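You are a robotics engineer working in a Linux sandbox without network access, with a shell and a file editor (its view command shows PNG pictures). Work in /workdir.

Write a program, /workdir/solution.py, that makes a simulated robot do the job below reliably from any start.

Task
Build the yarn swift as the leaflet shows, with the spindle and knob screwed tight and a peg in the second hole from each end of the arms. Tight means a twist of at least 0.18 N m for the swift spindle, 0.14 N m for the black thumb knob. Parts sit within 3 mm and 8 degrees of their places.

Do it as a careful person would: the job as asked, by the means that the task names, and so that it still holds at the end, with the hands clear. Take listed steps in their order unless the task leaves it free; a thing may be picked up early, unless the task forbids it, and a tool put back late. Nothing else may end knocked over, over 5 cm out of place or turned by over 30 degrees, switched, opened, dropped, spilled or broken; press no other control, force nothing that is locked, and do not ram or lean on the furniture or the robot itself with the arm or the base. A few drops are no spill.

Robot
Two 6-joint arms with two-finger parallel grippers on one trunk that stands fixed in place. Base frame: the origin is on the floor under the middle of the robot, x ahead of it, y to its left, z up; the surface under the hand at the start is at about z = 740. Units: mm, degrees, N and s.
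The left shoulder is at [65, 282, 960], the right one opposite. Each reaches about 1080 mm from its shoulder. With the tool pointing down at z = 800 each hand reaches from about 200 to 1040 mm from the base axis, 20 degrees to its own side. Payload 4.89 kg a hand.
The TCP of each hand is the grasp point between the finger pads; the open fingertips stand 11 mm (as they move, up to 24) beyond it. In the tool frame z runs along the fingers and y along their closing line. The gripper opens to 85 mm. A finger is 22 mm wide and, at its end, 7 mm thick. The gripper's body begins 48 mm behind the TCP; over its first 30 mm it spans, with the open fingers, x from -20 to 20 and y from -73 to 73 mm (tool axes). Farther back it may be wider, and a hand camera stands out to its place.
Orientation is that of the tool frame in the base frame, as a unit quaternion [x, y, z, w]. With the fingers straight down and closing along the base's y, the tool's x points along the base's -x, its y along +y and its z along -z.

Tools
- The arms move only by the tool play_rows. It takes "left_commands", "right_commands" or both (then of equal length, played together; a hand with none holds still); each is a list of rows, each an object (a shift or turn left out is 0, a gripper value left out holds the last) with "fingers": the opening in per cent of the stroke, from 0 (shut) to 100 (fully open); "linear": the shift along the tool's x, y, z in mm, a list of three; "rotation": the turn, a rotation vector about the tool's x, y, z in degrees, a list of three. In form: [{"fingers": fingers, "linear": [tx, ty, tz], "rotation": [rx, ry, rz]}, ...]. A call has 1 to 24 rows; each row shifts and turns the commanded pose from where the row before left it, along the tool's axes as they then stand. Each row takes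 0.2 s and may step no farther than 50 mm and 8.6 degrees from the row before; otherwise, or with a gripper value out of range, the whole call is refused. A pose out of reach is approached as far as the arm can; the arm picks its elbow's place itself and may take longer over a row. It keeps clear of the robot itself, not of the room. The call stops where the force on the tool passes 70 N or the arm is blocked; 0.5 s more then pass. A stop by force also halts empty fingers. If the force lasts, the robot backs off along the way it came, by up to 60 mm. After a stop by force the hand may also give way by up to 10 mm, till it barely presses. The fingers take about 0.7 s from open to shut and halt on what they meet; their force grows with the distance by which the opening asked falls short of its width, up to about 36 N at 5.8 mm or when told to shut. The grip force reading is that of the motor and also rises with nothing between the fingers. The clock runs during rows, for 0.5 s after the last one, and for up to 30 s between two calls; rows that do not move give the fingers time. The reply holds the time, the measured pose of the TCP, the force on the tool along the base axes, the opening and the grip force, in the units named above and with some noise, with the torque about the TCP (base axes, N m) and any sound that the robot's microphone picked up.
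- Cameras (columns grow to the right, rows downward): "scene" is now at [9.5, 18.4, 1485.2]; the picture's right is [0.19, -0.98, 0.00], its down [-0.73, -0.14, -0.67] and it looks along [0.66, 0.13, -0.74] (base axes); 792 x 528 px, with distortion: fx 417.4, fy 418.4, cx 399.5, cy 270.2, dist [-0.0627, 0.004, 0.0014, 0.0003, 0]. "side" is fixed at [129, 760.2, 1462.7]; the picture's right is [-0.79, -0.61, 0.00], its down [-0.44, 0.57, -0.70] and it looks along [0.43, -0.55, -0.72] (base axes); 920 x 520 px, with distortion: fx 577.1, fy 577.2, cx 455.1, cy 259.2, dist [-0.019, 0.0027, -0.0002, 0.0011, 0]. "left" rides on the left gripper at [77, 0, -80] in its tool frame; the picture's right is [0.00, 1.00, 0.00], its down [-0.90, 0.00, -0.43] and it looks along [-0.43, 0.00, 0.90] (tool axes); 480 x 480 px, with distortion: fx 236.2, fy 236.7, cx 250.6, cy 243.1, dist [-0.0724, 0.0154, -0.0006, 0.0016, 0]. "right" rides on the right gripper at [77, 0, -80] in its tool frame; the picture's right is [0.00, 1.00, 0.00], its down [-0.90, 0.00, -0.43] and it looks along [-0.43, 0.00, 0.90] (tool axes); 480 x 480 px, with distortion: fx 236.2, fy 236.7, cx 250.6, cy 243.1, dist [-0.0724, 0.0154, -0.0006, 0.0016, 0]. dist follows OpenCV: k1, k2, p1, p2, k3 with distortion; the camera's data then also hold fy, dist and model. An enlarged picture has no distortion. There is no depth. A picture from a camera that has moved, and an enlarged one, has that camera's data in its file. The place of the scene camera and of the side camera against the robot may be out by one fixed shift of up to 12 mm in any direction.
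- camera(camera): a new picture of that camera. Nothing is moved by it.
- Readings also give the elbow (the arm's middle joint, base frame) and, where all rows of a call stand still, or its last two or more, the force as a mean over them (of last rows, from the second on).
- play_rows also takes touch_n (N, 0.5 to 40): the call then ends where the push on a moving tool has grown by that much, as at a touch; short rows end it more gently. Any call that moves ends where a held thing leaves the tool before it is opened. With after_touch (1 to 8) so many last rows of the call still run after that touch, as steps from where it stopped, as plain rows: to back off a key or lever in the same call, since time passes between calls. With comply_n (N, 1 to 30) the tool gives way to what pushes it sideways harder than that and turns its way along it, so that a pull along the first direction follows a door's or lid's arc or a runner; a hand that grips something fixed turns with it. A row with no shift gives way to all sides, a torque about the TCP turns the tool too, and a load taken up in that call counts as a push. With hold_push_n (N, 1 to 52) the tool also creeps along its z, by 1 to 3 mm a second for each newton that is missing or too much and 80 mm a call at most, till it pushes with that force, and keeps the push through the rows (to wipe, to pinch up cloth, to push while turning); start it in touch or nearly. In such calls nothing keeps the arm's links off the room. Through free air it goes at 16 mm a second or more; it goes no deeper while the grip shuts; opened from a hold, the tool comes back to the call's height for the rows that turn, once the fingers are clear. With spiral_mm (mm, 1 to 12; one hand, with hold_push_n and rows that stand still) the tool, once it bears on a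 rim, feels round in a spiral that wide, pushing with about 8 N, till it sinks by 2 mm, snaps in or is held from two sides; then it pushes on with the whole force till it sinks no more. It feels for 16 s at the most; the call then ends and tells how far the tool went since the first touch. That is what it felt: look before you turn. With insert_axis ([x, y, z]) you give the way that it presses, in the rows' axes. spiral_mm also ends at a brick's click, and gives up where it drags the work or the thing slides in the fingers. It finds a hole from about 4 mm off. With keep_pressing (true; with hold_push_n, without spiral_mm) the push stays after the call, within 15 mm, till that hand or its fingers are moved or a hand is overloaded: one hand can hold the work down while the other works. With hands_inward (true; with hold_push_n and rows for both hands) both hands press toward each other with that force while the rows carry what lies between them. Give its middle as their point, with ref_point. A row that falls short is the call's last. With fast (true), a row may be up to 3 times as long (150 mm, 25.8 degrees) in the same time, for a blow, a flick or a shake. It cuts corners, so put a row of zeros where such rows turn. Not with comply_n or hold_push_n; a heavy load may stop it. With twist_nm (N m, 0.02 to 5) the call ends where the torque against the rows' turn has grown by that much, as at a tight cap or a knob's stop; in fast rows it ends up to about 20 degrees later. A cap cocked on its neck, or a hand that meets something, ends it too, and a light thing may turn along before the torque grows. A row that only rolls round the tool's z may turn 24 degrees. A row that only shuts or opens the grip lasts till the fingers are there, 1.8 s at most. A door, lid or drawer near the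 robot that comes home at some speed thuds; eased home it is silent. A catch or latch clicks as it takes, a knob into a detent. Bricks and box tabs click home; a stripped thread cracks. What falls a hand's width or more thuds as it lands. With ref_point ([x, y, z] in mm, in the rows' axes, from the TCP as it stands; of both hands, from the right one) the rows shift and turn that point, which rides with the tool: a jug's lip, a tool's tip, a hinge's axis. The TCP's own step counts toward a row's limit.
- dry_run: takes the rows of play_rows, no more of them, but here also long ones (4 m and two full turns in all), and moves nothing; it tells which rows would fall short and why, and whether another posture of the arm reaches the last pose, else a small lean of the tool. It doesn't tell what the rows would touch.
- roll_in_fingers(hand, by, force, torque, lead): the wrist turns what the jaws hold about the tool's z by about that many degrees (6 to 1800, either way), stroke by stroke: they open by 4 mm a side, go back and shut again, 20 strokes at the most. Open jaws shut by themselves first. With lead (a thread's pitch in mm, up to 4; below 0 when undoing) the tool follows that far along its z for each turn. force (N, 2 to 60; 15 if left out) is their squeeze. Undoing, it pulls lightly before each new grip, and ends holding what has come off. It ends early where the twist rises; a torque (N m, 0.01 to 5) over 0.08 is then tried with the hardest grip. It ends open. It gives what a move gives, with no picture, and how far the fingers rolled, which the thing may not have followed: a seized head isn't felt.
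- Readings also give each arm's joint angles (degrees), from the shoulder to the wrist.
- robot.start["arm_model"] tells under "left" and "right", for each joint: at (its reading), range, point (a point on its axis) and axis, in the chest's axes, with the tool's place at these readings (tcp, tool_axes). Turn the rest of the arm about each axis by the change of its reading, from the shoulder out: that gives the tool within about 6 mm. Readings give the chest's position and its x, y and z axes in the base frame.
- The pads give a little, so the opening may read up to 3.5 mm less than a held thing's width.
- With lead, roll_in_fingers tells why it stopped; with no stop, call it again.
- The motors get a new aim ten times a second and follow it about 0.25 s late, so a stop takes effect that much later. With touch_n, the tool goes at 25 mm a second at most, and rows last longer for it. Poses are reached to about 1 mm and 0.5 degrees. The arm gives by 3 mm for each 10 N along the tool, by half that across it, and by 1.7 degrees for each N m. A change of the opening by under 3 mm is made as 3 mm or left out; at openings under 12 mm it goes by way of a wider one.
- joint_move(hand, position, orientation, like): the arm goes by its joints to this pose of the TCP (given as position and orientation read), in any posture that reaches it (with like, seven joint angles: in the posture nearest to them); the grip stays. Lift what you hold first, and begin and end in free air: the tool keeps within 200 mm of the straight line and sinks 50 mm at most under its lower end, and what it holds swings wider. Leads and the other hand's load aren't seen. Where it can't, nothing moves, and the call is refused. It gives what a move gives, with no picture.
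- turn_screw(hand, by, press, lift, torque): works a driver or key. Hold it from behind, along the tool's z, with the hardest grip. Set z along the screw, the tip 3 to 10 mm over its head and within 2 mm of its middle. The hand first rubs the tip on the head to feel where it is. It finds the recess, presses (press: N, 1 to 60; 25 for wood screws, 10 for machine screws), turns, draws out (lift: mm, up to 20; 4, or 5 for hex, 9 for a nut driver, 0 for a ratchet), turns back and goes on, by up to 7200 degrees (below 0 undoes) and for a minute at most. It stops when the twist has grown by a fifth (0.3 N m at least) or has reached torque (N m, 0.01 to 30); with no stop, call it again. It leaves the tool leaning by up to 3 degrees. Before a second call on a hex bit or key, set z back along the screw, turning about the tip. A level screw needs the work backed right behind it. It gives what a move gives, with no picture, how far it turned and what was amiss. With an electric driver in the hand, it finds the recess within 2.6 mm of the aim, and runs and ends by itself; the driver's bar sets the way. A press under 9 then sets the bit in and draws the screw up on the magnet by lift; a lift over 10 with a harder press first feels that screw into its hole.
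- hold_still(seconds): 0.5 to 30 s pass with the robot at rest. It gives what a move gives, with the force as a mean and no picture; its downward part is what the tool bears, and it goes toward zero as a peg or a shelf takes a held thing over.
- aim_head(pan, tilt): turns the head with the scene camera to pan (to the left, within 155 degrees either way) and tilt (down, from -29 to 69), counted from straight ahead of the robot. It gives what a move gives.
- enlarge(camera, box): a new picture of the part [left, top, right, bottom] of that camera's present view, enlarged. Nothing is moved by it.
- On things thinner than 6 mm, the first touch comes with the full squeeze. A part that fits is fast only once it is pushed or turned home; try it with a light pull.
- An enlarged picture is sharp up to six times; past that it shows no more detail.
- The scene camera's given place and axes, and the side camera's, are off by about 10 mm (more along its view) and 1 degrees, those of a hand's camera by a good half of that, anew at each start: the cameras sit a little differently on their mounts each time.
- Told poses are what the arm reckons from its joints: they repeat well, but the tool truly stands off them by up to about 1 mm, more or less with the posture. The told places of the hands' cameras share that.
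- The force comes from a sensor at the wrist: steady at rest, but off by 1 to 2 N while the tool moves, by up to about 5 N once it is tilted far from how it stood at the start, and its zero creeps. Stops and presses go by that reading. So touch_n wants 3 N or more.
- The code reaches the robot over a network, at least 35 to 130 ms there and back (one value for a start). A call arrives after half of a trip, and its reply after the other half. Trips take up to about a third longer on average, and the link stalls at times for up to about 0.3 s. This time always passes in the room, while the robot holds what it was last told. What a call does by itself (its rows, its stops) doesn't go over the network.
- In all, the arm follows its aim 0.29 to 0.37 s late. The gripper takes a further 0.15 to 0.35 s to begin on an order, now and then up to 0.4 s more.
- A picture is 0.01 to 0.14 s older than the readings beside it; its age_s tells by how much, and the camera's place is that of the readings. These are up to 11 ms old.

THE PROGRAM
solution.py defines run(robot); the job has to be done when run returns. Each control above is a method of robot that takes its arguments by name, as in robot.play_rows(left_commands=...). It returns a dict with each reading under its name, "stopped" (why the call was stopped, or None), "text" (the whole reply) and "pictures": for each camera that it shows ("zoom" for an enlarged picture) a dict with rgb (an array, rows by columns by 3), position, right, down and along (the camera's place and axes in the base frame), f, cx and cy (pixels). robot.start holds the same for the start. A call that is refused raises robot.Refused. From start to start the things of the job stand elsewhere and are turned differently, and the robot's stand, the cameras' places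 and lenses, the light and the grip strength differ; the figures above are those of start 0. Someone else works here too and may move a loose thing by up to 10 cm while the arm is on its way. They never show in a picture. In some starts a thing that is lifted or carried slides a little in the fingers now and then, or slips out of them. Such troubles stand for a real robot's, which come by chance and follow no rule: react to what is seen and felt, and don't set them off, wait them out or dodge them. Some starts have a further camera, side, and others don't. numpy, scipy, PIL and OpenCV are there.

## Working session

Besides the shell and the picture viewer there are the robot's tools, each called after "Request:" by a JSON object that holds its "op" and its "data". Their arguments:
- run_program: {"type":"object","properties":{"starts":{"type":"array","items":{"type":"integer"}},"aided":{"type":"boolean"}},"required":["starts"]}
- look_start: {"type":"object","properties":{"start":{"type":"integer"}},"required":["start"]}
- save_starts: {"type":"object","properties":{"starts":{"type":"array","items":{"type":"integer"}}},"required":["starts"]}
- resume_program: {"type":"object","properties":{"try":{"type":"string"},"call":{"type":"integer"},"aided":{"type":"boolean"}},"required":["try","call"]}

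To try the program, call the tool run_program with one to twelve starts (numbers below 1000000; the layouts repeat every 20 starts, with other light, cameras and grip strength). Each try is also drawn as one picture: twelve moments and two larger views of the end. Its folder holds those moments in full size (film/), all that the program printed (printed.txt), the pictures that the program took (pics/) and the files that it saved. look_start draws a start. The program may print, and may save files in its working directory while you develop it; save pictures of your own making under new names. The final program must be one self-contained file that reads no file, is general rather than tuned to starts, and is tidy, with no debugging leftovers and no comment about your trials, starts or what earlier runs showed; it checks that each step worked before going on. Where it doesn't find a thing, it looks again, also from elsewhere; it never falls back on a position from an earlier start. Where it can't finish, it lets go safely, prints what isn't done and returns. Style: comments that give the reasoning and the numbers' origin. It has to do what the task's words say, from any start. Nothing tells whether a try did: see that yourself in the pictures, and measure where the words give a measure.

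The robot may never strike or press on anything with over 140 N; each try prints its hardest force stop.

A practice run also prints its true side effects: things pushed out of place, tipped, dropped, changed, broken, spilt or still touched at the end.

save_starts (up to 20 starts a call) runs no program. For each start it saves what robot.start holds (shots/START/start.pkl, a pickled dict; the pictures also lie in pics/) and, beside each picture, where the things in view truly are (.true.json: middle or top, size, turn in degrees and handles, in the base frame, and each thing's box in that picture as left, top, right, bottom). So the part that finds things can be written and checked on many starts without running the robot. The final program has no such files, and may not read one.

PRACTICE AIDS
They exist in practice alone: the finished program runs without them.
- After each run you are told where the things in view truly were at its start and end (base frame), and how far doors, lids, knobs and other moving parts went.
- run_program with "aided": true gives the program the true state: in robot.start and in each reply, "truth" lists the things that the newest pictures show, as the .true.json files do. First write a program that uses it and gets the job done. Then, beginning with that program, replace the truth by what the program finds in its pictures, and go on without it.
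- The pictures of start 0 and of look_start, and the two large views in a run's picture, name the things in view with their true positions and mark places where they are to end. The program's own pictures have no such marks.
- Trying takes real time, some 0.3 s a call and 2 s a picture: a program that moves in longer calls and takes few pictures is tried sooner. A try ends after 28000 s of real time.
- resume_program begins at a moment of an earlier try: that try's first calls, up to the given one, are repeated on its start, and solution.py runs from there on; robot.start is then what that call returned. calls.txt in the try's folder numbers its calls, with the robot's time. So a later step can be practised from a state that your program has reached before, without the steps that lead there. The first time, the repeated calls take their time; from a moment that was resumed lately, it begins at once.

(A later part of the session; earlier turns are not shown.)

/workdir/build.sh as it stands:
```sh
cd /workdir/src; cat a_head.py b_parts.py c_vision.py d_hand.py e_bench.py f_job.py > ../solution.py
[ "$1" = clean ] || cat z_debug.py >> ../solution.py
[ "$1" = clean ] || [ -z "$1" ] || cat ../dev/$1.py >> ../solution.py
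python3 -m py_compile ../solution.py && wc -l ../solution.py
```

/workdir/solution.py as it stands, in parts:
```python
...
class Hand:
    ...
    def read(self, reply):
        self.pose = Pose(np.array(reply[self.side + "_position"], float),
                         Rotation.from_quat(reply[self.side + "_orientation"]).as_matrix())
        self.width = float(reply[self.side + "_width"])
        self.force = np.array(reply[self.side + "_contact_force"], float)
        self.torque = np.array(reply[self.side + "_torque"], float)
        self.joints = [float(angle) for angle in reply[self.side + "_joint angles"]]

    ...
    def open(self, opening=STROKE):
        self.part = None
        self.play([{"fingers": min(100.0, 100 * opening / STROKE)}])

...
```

Request:
{"op": "run_program", "data": {"starts": [196,199,176,179,136,139,159,119], "aided": true}}

```text
start 196: the program ran to its end; ended at 809 s after 491 calls; force stops 0; side effects: none; picture: runs/061_start196/film.png
truly, at the start (base frame, mm): notched swift foot middle [596.0, 218.0, 752.0], turned 178.0 degrees; swift cross foot middle [605.0, 308.0, 758.0], turned 3.0 degrees; wooden spacer middle [446.0, -277.0, 757.0], turned 33.0 degrees; nylon bearing ring middle [630.0, -118.0, 748.0], turned -159.0 degrees; brass washer middle [694.0, -383.0, 744.0], turned 109.0 degrees; pale swift arm middle [597.0, 468.0, 755.0], turned 3.0 degrees; dark swift arm middle [601.0, 388.0, 755.0], turned 3.0 degrees; yarn peg middle [710.0, -175.0, 800.0], turned -90.0 degrees; yarn peg middle [710.0, -250.0, 800.0], turned -90.0 degrees; yarn peg middle [710.0, -325.0, 800.0], turned -90.0 degrees; yarn peg middle [630.0, -325.0, 800.0], turned -90.0 degrees; swift spindle middle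 [630.0, -175.0, 801.0], turned -90.0 degrees; black thumb knob middle [467.0, -375.0, 754.0], turned 79.0 degrees; leaflet middle [918.0, 201.0, 873.0], turned -90.0 degrees; parts board middle [601.0, 388.0, 743.0], turned -87.0 degrees; parts board middle [595.0, -250.0, 754.0], turned -90.0 degrees
truly, at the end (base frame, mm): notched swift foot middle [570.0, 55.0, 752.0], turned 132.0 degrees; swift cross foot middle [570.0, 55.0, 752.0], turned 42.0 degrees; wooden spacer middle [569.0, 55.0, 791.0], turned 33.0 degrees; nylon bearing ring middle [570.0, 56.0, 806.0], turned -129.0 degrees; brass washer middle [569.0, 56.0, 833.0], turned 19.0 degrees; pale swift arm middle [569.0, 56.0, 820.0], turned -47.0 degrees; dark swift arm middle [569.0, 56.0, 820.0], turned 42.0 degrees; yarn peg middle [710.0, -175.0, 800.0], turned -90.0 degrees; yarn peg middle [710.0, -250.0, 800.0], turned -90.0 degrees; yarn peg middle [710.0, -325.0, 800.0], turned -90.0 degrees; yarn peg middle [630.0, -325.0, 800.0], turned -90.0 degrees; swift spindle middle [570.0, 55.0, 796.0], turned -104.0 degrees; black thumb knob middle [467.0, -375.0, 754.0], turned 79.0 degrees; parts board middle [601.0, 388.0, 743.0], turned -87.0 degrees; parts board middle [595.0, -250.0, 754.0], turned -90.0 degrees
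198 the cross foot stopped 10 mm short; trying again
511 the spindle is tight at 0.44 N m

start 199: the program ran to its end; ended at 806 s after 476 calls; force stops 0; side effects: none; picture: runs/061_start199/film.png
truly, at the start (base frame, mm): notched swift foot middle [624.0, -12.0, 752.0], turned -178.0 degrees; swift cross foot middle [627.0, 363.0, 758.0], turned 0.0 degrees; wooden spacer middle [585.0, -242.0, 757.0], turned 38.0 degrees; nylon bearing ring middle [552.0, -169.0, 750.0], turned -79.0 degrees; brass washer middle [737.0, -332.0, 744.0], turned 6.0 degrees; pale swift arm middle [655.0, 561.0, 755.0], turned -4.0 degrees; dark swift arm middle [626.0, 443.0, 755.0], turned 0.0 degrees; yarn peg middle [760.0, -125.0, 800.0], turned -90.0 degrees; yarn peg middle [760.0, -200.0, 800.0], turned -90.0 degrees; yarn peg middle [760.0, -275.0, 800.0], turned -90.0 degrees; yarn peg middle [680.0, -275.0, 800.0], turned -90.0 degrees; swift spindle middle [680.0, -125.0, 801.0], turned -90.0 degrees; black thumb knob middle [479.0, -267.0, 754.0], turned 46.0 degrees; parts board middle [645.0, -200.0, 754.0], turned -90.0 degrees; parts board middle [626.0, 443.0, 743.0], turned -90.0 degrees
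truly, at the end (base frame, mm): notched swift foot middle [607.0, 102.0, 752.0], turned -136.0 degrees; swift cross foot middle [607.0, 101.0, 752.0], turned -46.0 degrees; wooden spacer middle [607.0, 102.0, 791.0], turned 38.0 degrees; nylon bearing ring middle [606.0, 101.0, 806.0], turned -79.0 degrees; brass washer middle [606.0, 101.0, 833.0], turned -84.0 degrees; pale swift arm middle [607.0, 101.0, 820.0], turned 44.0 degrees; dark swift arm middle [607.0, 101.0, 820.0], turned -46.0 degrees; yarn peg middle [760.0, -125.0, 800.0], turned -90.0 degrees; yarn peg middle [760.0, -200.0, 800.0], turned -90.0 degrees; yarn peg middle [760.0, -275.0, 800.0], turned -90.0 degrees; yarn peg middle [680.0, -275.0, 800.0], turned -90.0 degrees; swift spindle middle [607.0, 102.0, 796.0], turned -107.0 degrees; black thumb knob middle [479.0, -267.0, 754.0], turned 46.0 degrees; parts board middle [626.0, 443.0, 743.0], turned -90.0 degrees; parts board middle [645.0, -200.0, 754.0], turned -90.0 degrees
77 the notched foot is no longer where it was seen; starting this step again
514 the spindle is tight at 0.49 N m

start 176: the program ran to its end; ended at 972 s after 544 calls; force stops 0; side effects: none; picture: runs/061_start176/film.png
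truly, at the start (base frame, mm): notched swift foot middle [596.0, 218.0, 752.0], turned 178.0 degrees; swift cross foot middle [605.0, 308.0, 758.0], turned 3.0 degrees; wooden spacer middle [446.0, -277.0, 757.0], turned 33.0 degrees; nylon bearing ring middle [630.0, -118.0, 748.0], turned -159.0 degrees; brass washer middle [694.0, -383.0, 744.0], turned 109.0 degrees; pale swift arm middle [597.0, 468.0, 755.0], turned 3.0 degrees; dark swift arm middle [601.0, 388.0, 755.0], turned 3.0 degrees; yarn peg middle [710.0, -175.0, 800.0], turned -90.0 degrees; yarn peg middle [710.0, -250.0, 800.0], turned -90.0 degrees; yarn peg middle [710.0, -325.0, 800.0], turned -90.0 degrees; yarn peg middle [630.0, -325.0, 800.0], turned -90.0 degrees; swift spindle middle [630.0, -175.0, 801.0], turned -90.0 degrees; black thumb knob middle [467.0, -375.0, 754.0], turned 79.0 degrees; parts board middle [595.0, -250.0, 754.0], turned -90.0 degrees; parts board middle [601.0, 388.0, 743.0], turned -87.0 degrees; leaflet middle [918.0, 201.0, 873.0], turned -90.0 degrees
truly, at the end (base frame, mm): notched swift foot middle [570.0, 53.0, 752.0], turned 130.0 degrees; swift cross foot middle [570.0, 53.0, 752.0], turned 41.0 degrees; wooden spacer middle [570.0, 53.0, 791.0], turned 33.0 degrees; nylon bearing ring middle [570.0, 53.0, 806.0], turned 171.0 degrees; brass washer middle [570.0, 53.0, 833.0], turned 18.0 degrees; pale swift arm middle [570.0, 53.0, 820.0], turned -49.0 degrees; dark swift arm middle [570.0, 53.0, 820.0], turned 42.0 degrees; yarn peg middle [710.0, -175.0, 800.0], turned -90.0 degrees; yarn peg middle [710.0, -250.0, 800.0], turned -90.0 degrees; yarn peg middle [710.0, -325.0, 800.0], turned -90.0 degrees; yarn peg middle [630.0, -325.0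, 800.0], turned -90.0 degrees; swift spindle middle [570.0, 53.0, 796.0], turned -109.0 degrees; black thumb knob middle [467.0, -375.0, 754.0], turned 79.0 degrees; parts board middle [601.0, 388.0, 743.0], turned -87.0 degrees; parts board middle [595.0, -250.0, 754.0], turned -90.0 degrees
434 the spindle is tight at 0.51 N m
623 the dark arm slipped out of the fingers; starting this step again
634 the dark arm is not in its place

start 179: the program ran to its end; ended at 747 s after 451 calls; force stops 0; side effects: none; picture: runs/061_start179/film.png
truly, at the start (base frame, mm): notched swift foot middle [624.0, -12.0, 752.0], turned -178.0 degrees; swift cross foot middle [627.0, 363.0, 758.0], turned 0.0 degrees; wooden spacer middle [585.0, -242.0, 757.0], turned 38.0 degrees; nylon bearing ring middle [552.0, -169.0, 750.0], turned -79.0 degrees; brass washer middle [737.0, -332.0, 744.0], turned 6.0 degrees; pale swift arm middle [655.0, 561.0, 755.0], turned -4.0 degrees; dark swift arm middle [626.0, 443.0, 755.0], turned 0.0 degrees; yarn peg middle [760.0, -125.0, 800.0], turned -90.0 degrees; yarn peg middle [760.0, -200.0, 800.0], turned -90.0 degrees; yarn peg middle [760.0, -275.0, 800.0], turned -90.0 degrees; yarn peg middle [680.0, -275.0, 800.0], turned -90.0 degrees; swift spindle middle [680.0, -125.0, 801.0], turned -90.0 degrees; black thumb knob middle [479.0, -267.0, 754.0], turned 46.0 degrees; parts board middle [645.0, -200.0, 754.0], turned -90.0 degrees; parts board middle [626.0, 443.0, 743.0], turned -90.0 degrees
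truly, at the end (base frame, mm): notched swift foot middle [602.0, 103.0, 752.0], turned -135.0 degrees; swift cross foot middle [601.0, 103.0, 752.0], turned -45.0 degrees; wooden spacer middle [602.0, 103.0, 791.0], turned 38.0 degrees; nylon bearing ring middle [602.0, 103.0, 806.0], turned -78.0 degrees; brass washer middle [601.0, 103.0, 833.0], turned 78.0 degrees; pale swift arm middle [601.0, 103.0, 820.0], turned 45.0 degrees; dark swift arm middle [601.0, 103.0, 820.0], turned -45.0 degrees; yarn peg middle [760.0, -125.0, 800.0], turned -90.0 degrees; yarn peg middle [760.0, -200.0, 800.0], turned -90.0 degrees; yarn peg middle [760.0, -275.0, 800.0], turned -90.0 degrees; yarn peg middle [680.0, -275.0, 800.0], turned -90.0 degrees; swift spindle middle [602.0, 103.0, 796.0], turned 141.0 degrees; black thumb knob middle [479.0, -267.0, 754.0], turned 46.0 degrees; parts board middle [626.0, 443.0, 743.0], turned -90.0 degrees; parts board middle [645.0, -200.0, 754.0], turned -90.0 degrees
444 the spindle is tight at 0.49 N m

start 136: the program ran to its end; ended at 710 s after 436 calls; force stops 0; side effects: none; picture: runs/061_start136/film.png
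truly, at the start (base frame, mm): notched swift foot middle [596.0, 218.0, 752.0], turned 178.0 degrees; swift cross foot middle [605.0, 308.0, 758.0], turned 3.0 degrees; wooden spacer middle [446.0, -277.0, 757.0], turned 33.0 degrees; nylon bearing ring middle [630.0, -118.0, 748.0], turned -159.0 degrees; brass washer middle [694.0, -383.0, 744.0], turned 109.0 degrees; pale swift arm middle [597.0, 468.0, 755.0], turned 3.0 degrees; dark swift arm middle [601.0, 388.0, 755.0], turned 3.0 degrees; yarn peg middle [710.0, -175.0, 800.0], turned -90.0 degrees; yarn peg middle [710.0, -250.0, 800.0], turned -90.0 degrees; yarn peg middle [710.0, -325.0, 800.0], turned -90.0 degrees; yarn peg middle [630.0, -325.0, 800.0], turned -90.0 degrees; swift spindle middle [630.0, -175.0, 801.0], turned -90.0 degrees; black thumb knob middle [467.0, -375.0, 754.0], turned 79.0 degrees; parts board middle [595.0, -250.0, 754.0], turned -90.0 degrees; parts board middle [601.0, 388.0, 743.0], turned -87.0 degrees; leaflet middle [918.0, 201.0, 873.0], turned -90.0 degrees
truly, at the end (base frame, mm): notched swift foot middle [571.0, 54.0, 752.0], turned 132.0 degrees; swift cross foot middle [571.0, 54.0, 752.0], turned 43.0 degrees; wooden spacer middle [571.0, 55.0, 791.0], turned 33.0 degrees; nylon bearing ring middle [571.0, 55.0, 806.0], turned -129.0 degrees; brass washer middle [570.0, 54.0, 833.0], turned 19.0 degrees; pale swift arm middle [571.0, 54.0, 820.0], turned -47.0 degrees; dark swift arm middle [571.0, 54.0, 820.0], turned 43.0 degrees; yarn peg middle [710.0, -175.0, 800.0], turned -90.0 degrees; yarn peg middle [710.0, -250.0, 800.0], turned -90.0 degrees; yarn peg middle [710.0, -325.0, 800.0], turned -90.0 degrees; yarn peg middle [630.0, -325.0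, 800.0], turned -90.0 degrees; swift spindle middle [571.0, 54.0, 796.0], turned -103.0 degrees; black thumb knob middle [467.0, -375.0, 754.0], turned 79.0 degrees; parts board middle [601.0, 388.0, 743.0], turned -87.0 degrees; parts board middle [595.0, -250.0, 754.0], turned -90.0 degrees
433 the spindle is tight at 0.48 N m

start 139: the program ran to its end; ended at 773 s after 485 calls; force stops 0; side effects: none; picture: runs/061_start139/film.png
truly, at the start (base frame, mm): notched swift foot middle [624.0, -12.0, 752.0], turned -178.0 degrees; swift cross foot middle [627.0, 363.0, 758.0], turned 0.0 degrees; wooden spacer middle [585.0, -242.0, 757.0], turned 38.0 degrees; nylon bearing ring middle [552.0, -169.0, 750.0], turned -79.0 degrees; brass washer middle [737.0, -332.0, 744.0], turned 6.0 degrees; pale swift arm middle [655.0, 561.0, 755.0], turned -4.0 degrees; dark swift arm middle [626.0, 443.0, 755.0], turned 0.0 degrees; yarn peg middle [760.0, -125.0, 800.0], turned -90.0 degrees; yarn peg middle [760.0, -200.0, 800.0], turned -90.0 degrees; yarn peg middle [760.0, -275.0, 800.0], turned -90.0 degrees; yarn peg middle [680.0, -275.0, 800.0], turned -90.0 degrees; swift spindle middle [680.0, -125.0, 801.0], turned -90.0 degrees; black thumb knob middle [479.0, -267.0, 754.0], turned 46.0 degrees; parts board middle [645.0, -200.0, 754.0], turned -90.0 degrees; parts board middle [626.0, 443.0, 743.0], turned -90.0 degrees
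truly, at the end (base frame, mm): notched swift foot middle [603.0, 102.0, 752.0], turned -141.0 degrees; swift cross foot middle [603.0, 102.0, 752.0], turned -50.0 degrees; wooden spacer middle [603.0, 102.0, 791.0], turned 39.0 degrees; nylon bearing ring middle [602.0, 102.0, 806.0], turned -78.0 degrees; brass washer middle [602.0, 101.0, 833.0], turned -83.0 degrees; pale swift arm middle [602.0, 102.0, 820.0], turned 39.0 degrees; dark swift arm middle [603.0, 102.0, 820.0], turned -51.0 degrees; yarn peg middle [760.0, -125.0, 800.0], turned -90.0 degrees; yarn peg middle [760.0, -200.0, 800.0], turned -90.0 degrees; yarn peg middle [760.0, -275.0, 800.0], turned -90.0 degrees; yarn peg middle [680.0, -275.0, 800.0], turned -90.0 degrees; swift spindle middle [603.0, 102.0, 796.0], turned -108.0 degrees; black thumb knob middle [479.0, -267.0, 754.0], turned 46.0 degrees; parts board middle [626.0, 443.0, 743.0], turned -90.0 degrees; parts board middle [645.0, -200.0, 754.0], turned -90.0 degrees
482 the spindle is tight at 0.46 N m

start 159: the program ran to its end; ended at 780 s after 487 calls; force stops 0; side effects: none; picture: runs/061_start159/film.png
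truly, at the start (base frame, mm): notched swift foot middle [624.0, -12.0, 752.0], turned -178.0 degrees; swift cross foot middle [627.0, 363.0, 758.0], turned 0.0 degrees; wooden spacer middle [585.0, -242.0, 757.0], turned 38.0 degrees; nylon bearing ring middle [552.0, -169.0, 750.0], turned -79.0 degrees; brass washer middle [737.0, -332.0, 744.0], turned 6.0 degrees; pale swift arm middle [655.0, 561.0, 755.0], turned -4.0 degrees; dark swift arm middle [626.0, 443.0, 755.0], turned 0.0 degrees; yarn peg middle [760.0, -125.0, 800.0], turned -90.0 degrees; yarn peg middle [760.0, -200.0, 800.0], turned -90.0 degrees; yarn peg middle [760.0, -275.0, 800.0], turned -90.0 degrees; yarn peg middle [680.0, -275.0, 800.0], turned -90.0 degrees; swift spindle middle [680.0, -125.0, 801.0], turned -90.0 degrees; black thumb knob middle [479.0, -267.0, 754.0], turned 46.0 degrees; parts board middle [645.0, -200.0, 754.0], turned -90.0 degrees; parts board middle [626.0, 443.0, 743.0], turned -90.0 degrees; leaflet middle [940.0, 282.0, 873.0], turned -87.0 degrees
truly, at the end (base frame, mm): notched swift foot middle [600.0, 103.0, 752.0], turned -136.0 degrees; swift cross foot middle [600.0, 103.0, 752.0], turned -46.0 degrees; wooden spacer middle [600.0, 103.0, 791.0], turned 39.0 degrees; nylon bearing ring middle [600.0, 103.0, 806.0], turned -78.0 degrees; brass washer middle [599.0, 103.0, 833.0], turned -82.0 degrees; pale swift arm middle [600.0, 103.0, 820.0], turned 44.0 degrees; dark swift arm middle [600.0, 103.0, 820.0], turned -46.0 degrees; yarn peg middle [760.0, -125.0, 800.0], turned -90.0 degrees; yarn peg middle [760.0, -200.0, 800.0], turned -90.0 degrees; yarn peg middle [760.0, -275.0, 800.0], turned -90.0 degrees; yarn peg middle [680.0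, -275.0, 800.0], turned -90.0 degrees; swift spindle middle [600.0, 103.0, 796.0], turned -99.0 degrees; black thumb knob middle [479.0, -267.0, 754.0], turned 46.0 degrees; parts board middle [626.0, 443.0, 743.0], turned -90.0 degrees; parts board middle [645.0, -200.0, 754.0], turned -90.0 degrees
496 the spindle is tight at 0.45 N m

start 119: the program ran to its end; ended at 785 s after 470 calls; force stops 0; side effects: none; picture: runs/061_start119/film.png
truly, at the start (base frame, mm): notched swift foot middle [624.0, -12.0, 752.0], turned -178.0 degrees; swift cross foot middle [627.0, 363.0, 758.0], turned 0.0 degrees; wooden spacer middle [585.0, -242.0, 757.0], turned 38.0 degrees; nylon bearing ring middle [552.0, -169.0, 750.0], turned -79.0 degrees; brass washer middle [737.0, -332.0, 744.0], turned 6.0 degrees; pale swift arm middle [655.0, 561.0, 755.0], turned -4.0 degrees; dark swift arm middle [626.0, 443.0, 755.0], turned 0.0 degrees; yarn peg middle [760.0, -125.0, 800.0], turned -90.0 degrees; yarn peg middle [760.0, -200.0, 800.0], turned -90.0 degrees; yarn peg middle [760.0, -275.0, 800.0], turned -90.0 degrees; yarn peg middle [680.0, -275.0, 800.0], turned -90.0 degrees; swift spindle middle [680.0, -125.0, 801.0], turned -90.0 degrees; black thumb knob middle [479.0, -267.0, 754.0], turned 46.0 degrees; parts board middle [626.0, 443.0, 743.0], turned -90.0 degrees; parts board middle [645.0, -200.0, 754.0], turned -90.0 degrees; leaflet middle [940.0, 282.0, 873.0], turned -87.0 degrees
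truly, at the end (base frame, mm): notched swift foot middle [605.0, 102.0, 752.0], turned -135.0 degrees; swift cross foot middle [605.0, 102.0, 752.0], turned -45.0 degrees; wooden spacer middle [605.0, 102.0, 791.0], turned 39.0 degrees; nylon bearing ring middle [605.0, 101.0, 806.0], turned -79.0 degrees; brass washer middle [605.0, 102.0, 833.0], turned -64.0 degrees; pale swift arm middle [606.0, 102.0, 820.0], turned 45.0 degrees; dark swift arm middle [606.0, 102.0, 820.0], turned -44.0 degrees; yarn peg middle [760.0, -125.0, 800.0], turned -90.0 degrees; yarn peg middle [760.0, -200.0, 800.0], turned -90.0 degrees; yarn peg middle [760.0, -275.0, 800.0], turned -90.0 degrees; yarn peg middle [680.0, -275.0, 800.0], turned -90.0 degrees; swift spindle middle [605.0, 102.0, 796.0], turned -100.0 degrees; black thumb knob middle [479.0, -267.0, 754.0], turned 46.0 degrees; parts board middle [626.0, 443.0, 743.0], turned -90.0 degrees; parts board middle [645.0, -200.0, 754.0], turned -90.0 degrees
456 the spindle is tight at 0.47 N m
641 the dark arm slipped out of the fingers; starting this step again
652 the dark arm is not in its place
```

```bash
cd /workdir; awk '/done: fit the cross foot/{f=1} /done: screw in the spindle/{print; exit} f' runs/061_start179/log.txt | grep -v "spot\|survey\|land off\|watch" | cut -c1-200; echo; awk '/done: fit the cross foot/{f=1} /done: screw in the spindle/{print; exit} f' runs/061_start159/log.txt | grep -v "spot\|survey\|land off\|watch" | cut -c1-200 | tail -32
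```

```text
 206.0 c131 >>> done: fit the cross foot
 225.1 c141   fit#20 measure_tall spindle q 0.61 [ 679.7 -125.3  747.1] tilt 0.0 yaw 0.0 d [-0.3  0.1  0.1] | ERR [-0.3 -0.3  0.1] tilt 0
 225.1 c141   fit#21 measure_tall spindle q 0.61 [ 679.6 -125.3  747.1] tilt 0.1 yaw 0.0 d [-0.1  0.1  0. ] | ERR [-0.3 -0.3  0.1] tilt 0
 225.1 c141   grasp right spindle [ 679.7 -125.3  747. ] tilt 0.0 yaw 0.0 tool yaw -0 pitch 0 open 26 room 8.0
 229.0 c144   fit#22 pick spindle q 0.67 [ 679.8 -125.2  747. ] tilt 0.0 yaw 0.0 d [0.1 0.1 0. ] | ERR [-0.2 -0.2  0. ] tilt 0
 239.8 c150   shut w 8.0 [ 680.7 -125.6  821.6]
 242.7 c152   fit#23 <genexpr> spindle q 0.44 [ 678.3 -125.5  832.5] tilt 1.5 yaw -0.0 d [-1.3 -0.1  3.2] | ERR [-0.3 -0.5  1.5] tilt 0
 242.7 c152   fit#24 <genexpr> spindle q 0.29 [ 678.4 -125.9  816.7] tilt 0.8 yaw -0.0 d [-1.2 -0.4 20.4] | ERR [ -1.   -0.4 -14.3] tilt 0
 245.9 c154   fit#25 <genexpr> spindle q 0.36 [602.5 101.2 836.1] tilt 1.5 yaw 0.0 d [-1.2 -0.2  3.1] | ERR [-0.2 -0.1  1.1] tilt 0
 245.9 c154   fit#26 <genexpr> spindle q 0.29 [608.5  99.9 827.1] tilt 2.2 yaw 0.0 d [ 5.  -1.6 27.1] | ERR [ 2.5 -0.6 -8. ] tilt 0
 248.0 c156   fit#27 aim foot's hole q 0.75 [602.8 102.  764. ] tilt 0.0 yaw 0.0 d [-0.5  1.   0. ] | ERR [-0.2 -0. ]
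 248.0 c157   held [ 1.3 -0.2 73.6] axis [-0.5 -0. ]
 256.1 c161        lower 756.0 off [ 0.5 -0.4 -0.7]  [-0.1  0.6 -1. ]
 257.4 c162        r {'touch_n': 4} STOP p [603.9 102.3 825.7] yaw 0.0 F [-0.9  0.  -0.5] Tz 0.01 w 8.0
 257.4 c162        lower 751.0 off [ 0.3 -0.2  1.1] STOP [-0.9  0.  -0.5]
 261.3 c163        r {'twist_nm': 0.3}  p [603.5 100.9 824.1] yaw -119.9 F [-0.3 -0.3 -0.9] Tz 0.01 w 8.0
 272.5 c172   fit#33 is_seated spindle q 0.66 [603.6 101.9 748.1] tilt 0.0 yaw 0.0 d [ 0.3  0.9 -2.5] | ERR [-0.4 -0.1  0.1] tilt 0
 289.4 c179        r {'twist_nm': 0.12}  p [603.4 101.6 820.4] yaw -120.1 F [0.6 0.7 0.3] Tz 0.04 w 8.0
 300.2 c184        r {'twist_nm': 0.12}  p [603.6 101.7 820.2] yaw -120.2 F [ 0.2 -0.3  3. ] Tz 0.04 w 7.6
 312.0 c189        r {'twist_nm': 0.12}  p [603.4 102.  820.1] yaw -120.2 F [-0.6 -0.5  2.2] Tz 0.03 w 8.0
 322.6 c194        r {'twist_nm': 0.12}  p [603.8 102.3 818.4] yaw -120.0 F [-0.2  0.   0.6] Tz 0.02 w 8.0
 333.4 c199        r {'twist_nm': 0.12}  p [603.2 101.6 817.1] yaw -120.1 F [-0.4 -0.8  0. ] Tz 0.03 w 8.0
 344.1 c204        r {'twist_nm': 0.12}  p [604.  101.8 817.4] yaw -120.1 F [0.1 0.3 2.4] Tz 0.04 w 8.0
 354.9 c209        r {'twist_nm': 0.12}  p [603.7 101.6 816.6] yaw -119.9 F [-0.1  0.4  0.4] Tz 0.01 w 7.6
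 373.2 c215        r {'twist_nm': 0.07}  p [603.2 101.7 816. ] yaw -120.0 F [-2.7 -1.5  2.9] Tz 0.03 w 7.6
 383.9 c220        r {'twist_nm': 0.07} STOP p [603.7 101.7 815.1] yaw 102.9 F [ 0.4 -0.8  0.1] Tz -0.02 w 8.0
 391.8 c226   fit#34 check spindle q 0.75 [603.2 102.5 742. ] tilt 0.0 yaw 0.0 d [-0.4  0.6  0. ] | ERR [-0.8 -0.5  0. ] tilt 0
 391.8 c227   fit#35 follow_feet notched foot q 0.66 [604.8 102.  740. ] tilt 0.0 yaw 44.8 d [ 1.6 -0.5  0. ] | ERR [ 0.8 -1.   0. ] tilt 0 dyaw -0.2
 391.8 c227   yaws [('notched', -135.0), ('pale', -4.0), ('spindle', 158.0), ('knob', 46.0)]
 407.3 c233   shut w 39.9 [690.2 189.2 767.1]
 413.8 c236        feel [-1.8  0.7 -1.3]
 415.2 c237        feel [-1.9  0.6 -1.4]
 417.1 c238   shut w 25.5 [601.9  95.4 793.5]
 426.4 c248   twist 0.49
 444.2 c258   fit#36 is_seated spindle q 0.62 [602.8 102.7 742.1] tilt 0.0 yaw 0.0 d [-0.4  0.2 -2.9] | ERR [-0.2 -0.3  0.1] tilt 0
 444.2 c258 >>> the spindle is tight at 0.49 N m
 444.2 c258 >>> done: screw in the spindle

 269.7 c174        lower 751.0 off [ 0.1  0.1 -0.3]  [-0.2 -0.4  0.5]
 271.2 c175        r {'touch_n': 4} STOP p [603.  102.9 821.6] yaw 0.1 F [-0.7 -0.5  1.4] Tz 0.01 w 7.9
 271.2 c175        lower 747.0 off [-0.   0.3  2.1] STOP [-0.7 -0.5  1.4]
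 275.0 c176        r {'twist_nm': 0.3}  p [601.7 102.6 821.5] yaw -120.4 F [ 0.1 -3.9  4.3] Tz 0.03 w 7.9
 286.4 c185   fit#33 is_seated spindle q 0.63 [601.8 102.7 747.1] tilt 0.0 yaw 0.0 d [-0.3  0.7 -3.6] | ERR [ 0.8  0.7 -0.9] tilt 0
 303.9 c192        r {'twist_nm': 0.12}  p [601.2 102.5 821.2] yaw -120.0 F [0.4 0.1 0.5] Tz 0.04 w 7.9
 315.3 c197        r {'twist_nm': 0.12}  p [602.1 103.3 819.6] yaw -119.9 F [ 0.1 -0.8  0.6] Tz 0.01 w 7.7
 326.3 c202        r {'twist_nm': 0.12}  p [601.8 102.5 819.1] yaw -120.0 F [ 0.4 -0.5  0.5] Tz 0.02 w 7.9
 337.2 c207        r {'twist_nm': 0.12}  p [601.9 102.8 818.6] yaw -120.4 F [-0.4 -1.1  4.1] Tz 0.02 w 7.9
 348.5 c212        r {'twist_nm': 0.12}  p [601.4 102.5 818. ] yaw -120.4 F [ 0.  -0.7  0.4] Tz 0.04 w 7.9
 360.0 c217        r {'twist_nm': 0.12}  p [602.2 103.1 817.3] yaw -120.4 F [ 0.1 -0.9  3. ] Tz 0.04 w 7.9
 372.1 c222        r {'twist_nm': 0.12}  p [601.6 102.1 816.6] yaw -119.7 F [ 0.1 -0.3 -0.3] Tz 0.00 w 7.9
 387.8 c227        r {'twist_nm': 0.07} STOP p [602.1 102.7 816. ] yaw -41.6 F [ 0.2 -0.9  0.6] Tz -0.06 w 7.7
 395.1 c233   fit#34 check spindle q 0.70 [601.7 103.2 742. ] tilt 0.0 yaw 0.0 d [-0.1  0.5  0. ] | ERR [0.7 0.2 0. ] tilt 0
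 395.1 c234   fit#35 follow_feet notched foot q 0.66 [601.7 103.7 740. ] tilt 0.0 yaw 43.4 d [0.  0.5 0. ] | ERR [0.7 0.7 0. ] tilt 0 dyaw -0.6
 395.1 c234   yaws [('notched', -136.0), ('pale', -4.0), ('spindle', -84.0), ('knob', 46.0)]
 411.1 c240   shut w 40.1 [690.4 187.2 767.6]
 420.0 c245        feel [-0.3 -1.2  0.8]
 421.4 c246        feel [ 0.  -1.4  0.9]
 422.9 c247   shut w 25.2 [600.4  95.7 793.7]
 435.3 c259   twist 0.42
 441.7 c262        feel [-0.1 -1.4  0.6]
 443.2 c263        feel [ 0.  -1.5  0.5]
 444.4 c264   shut w 25.9 [600.1  96.2 794.3]
 455.6 c276   twist 0.38
 461.9 c279        feel [ 0.  -1.3  0.5]
 463.4 c280        feel [ 0.2 -1.3  0.8]
 465.3 c281   shut w 25.9 [600.   95.8 792.6]
 478.7 c293   twist 0.45
 496.1 c303   fit#36 is_seated spindle q 0.60 [601.6 102.8 741. ] tilt 0.0 yaw 0.0 d [-0.1 -0.4 -4. ] | ERR [ 0.6 -0.2 -1. ] tilt 0
 496.1 c303 >>> the spindle is tight at 0.45 N m
 496.1 c303 >>> done: screw in the spindle
```

```bash
cd /workdir && sh build.sh clean && wc -l solution.py && awk 'length>120' solution.py | head && python -c "import ast;ast.parse(open('solution.py').read())" && cp -r src src_v11 && cp solution.py solution_v11.py.bak && diff solution_059.py.bak solution.py; grep -n -i "truth\|debug\|open(" solution.py | head
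```

```text
2220 ../solution.py
2220 solution.py
802,803c802,803
<         way[2] = 0
<         return way - unit(way) * np.clip(np.linalg.norm(way), least, most)
---
>         distance = np.linalg.norm(way[:2])
>         return unit(at_height(way, 0)) * (distance - np.clip(distance, least, most))
1253a1254,1258
>             def cost_of(aside, pitch):
>                 # Fingers that cover less than 5 mm of a disc's rim can ride up over its chamfer.
>                 cover = part.height - levels[0] - (11 * np.sign(pitch) + aside) * np.sin(np.radians(pitch))
>                 return abs(pitch + lean) / 6 + abs(aside) / 2 + 4 * max(5 - cover, 0)
> 
1255c1260
<             ways = [(abs(pitch + lean) / 6 + abs(aside) / 2, aside, yaw, pitch) for yaw in range(-180, 180, 10)
---
>             ways = [(cost_of(aside, pitch), aside, yaw, pitch) for yaw in range(-180, 180, 10)
817:    def open(self, opening=STROKE):
1031:            self.left.open()
1047:        hand.open()
1220:        hand.open()
1341:        hand.open(grasp.opening)
1361:            hand.open(grasp.opening)
1383:        hand.open(max(part.width * part.round, hand.width) + 14)
1422:        hand.open(grasp.opening)
1447:        hand.open(grasp.opening)
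1505:            taker.open(double.width + 30)
```

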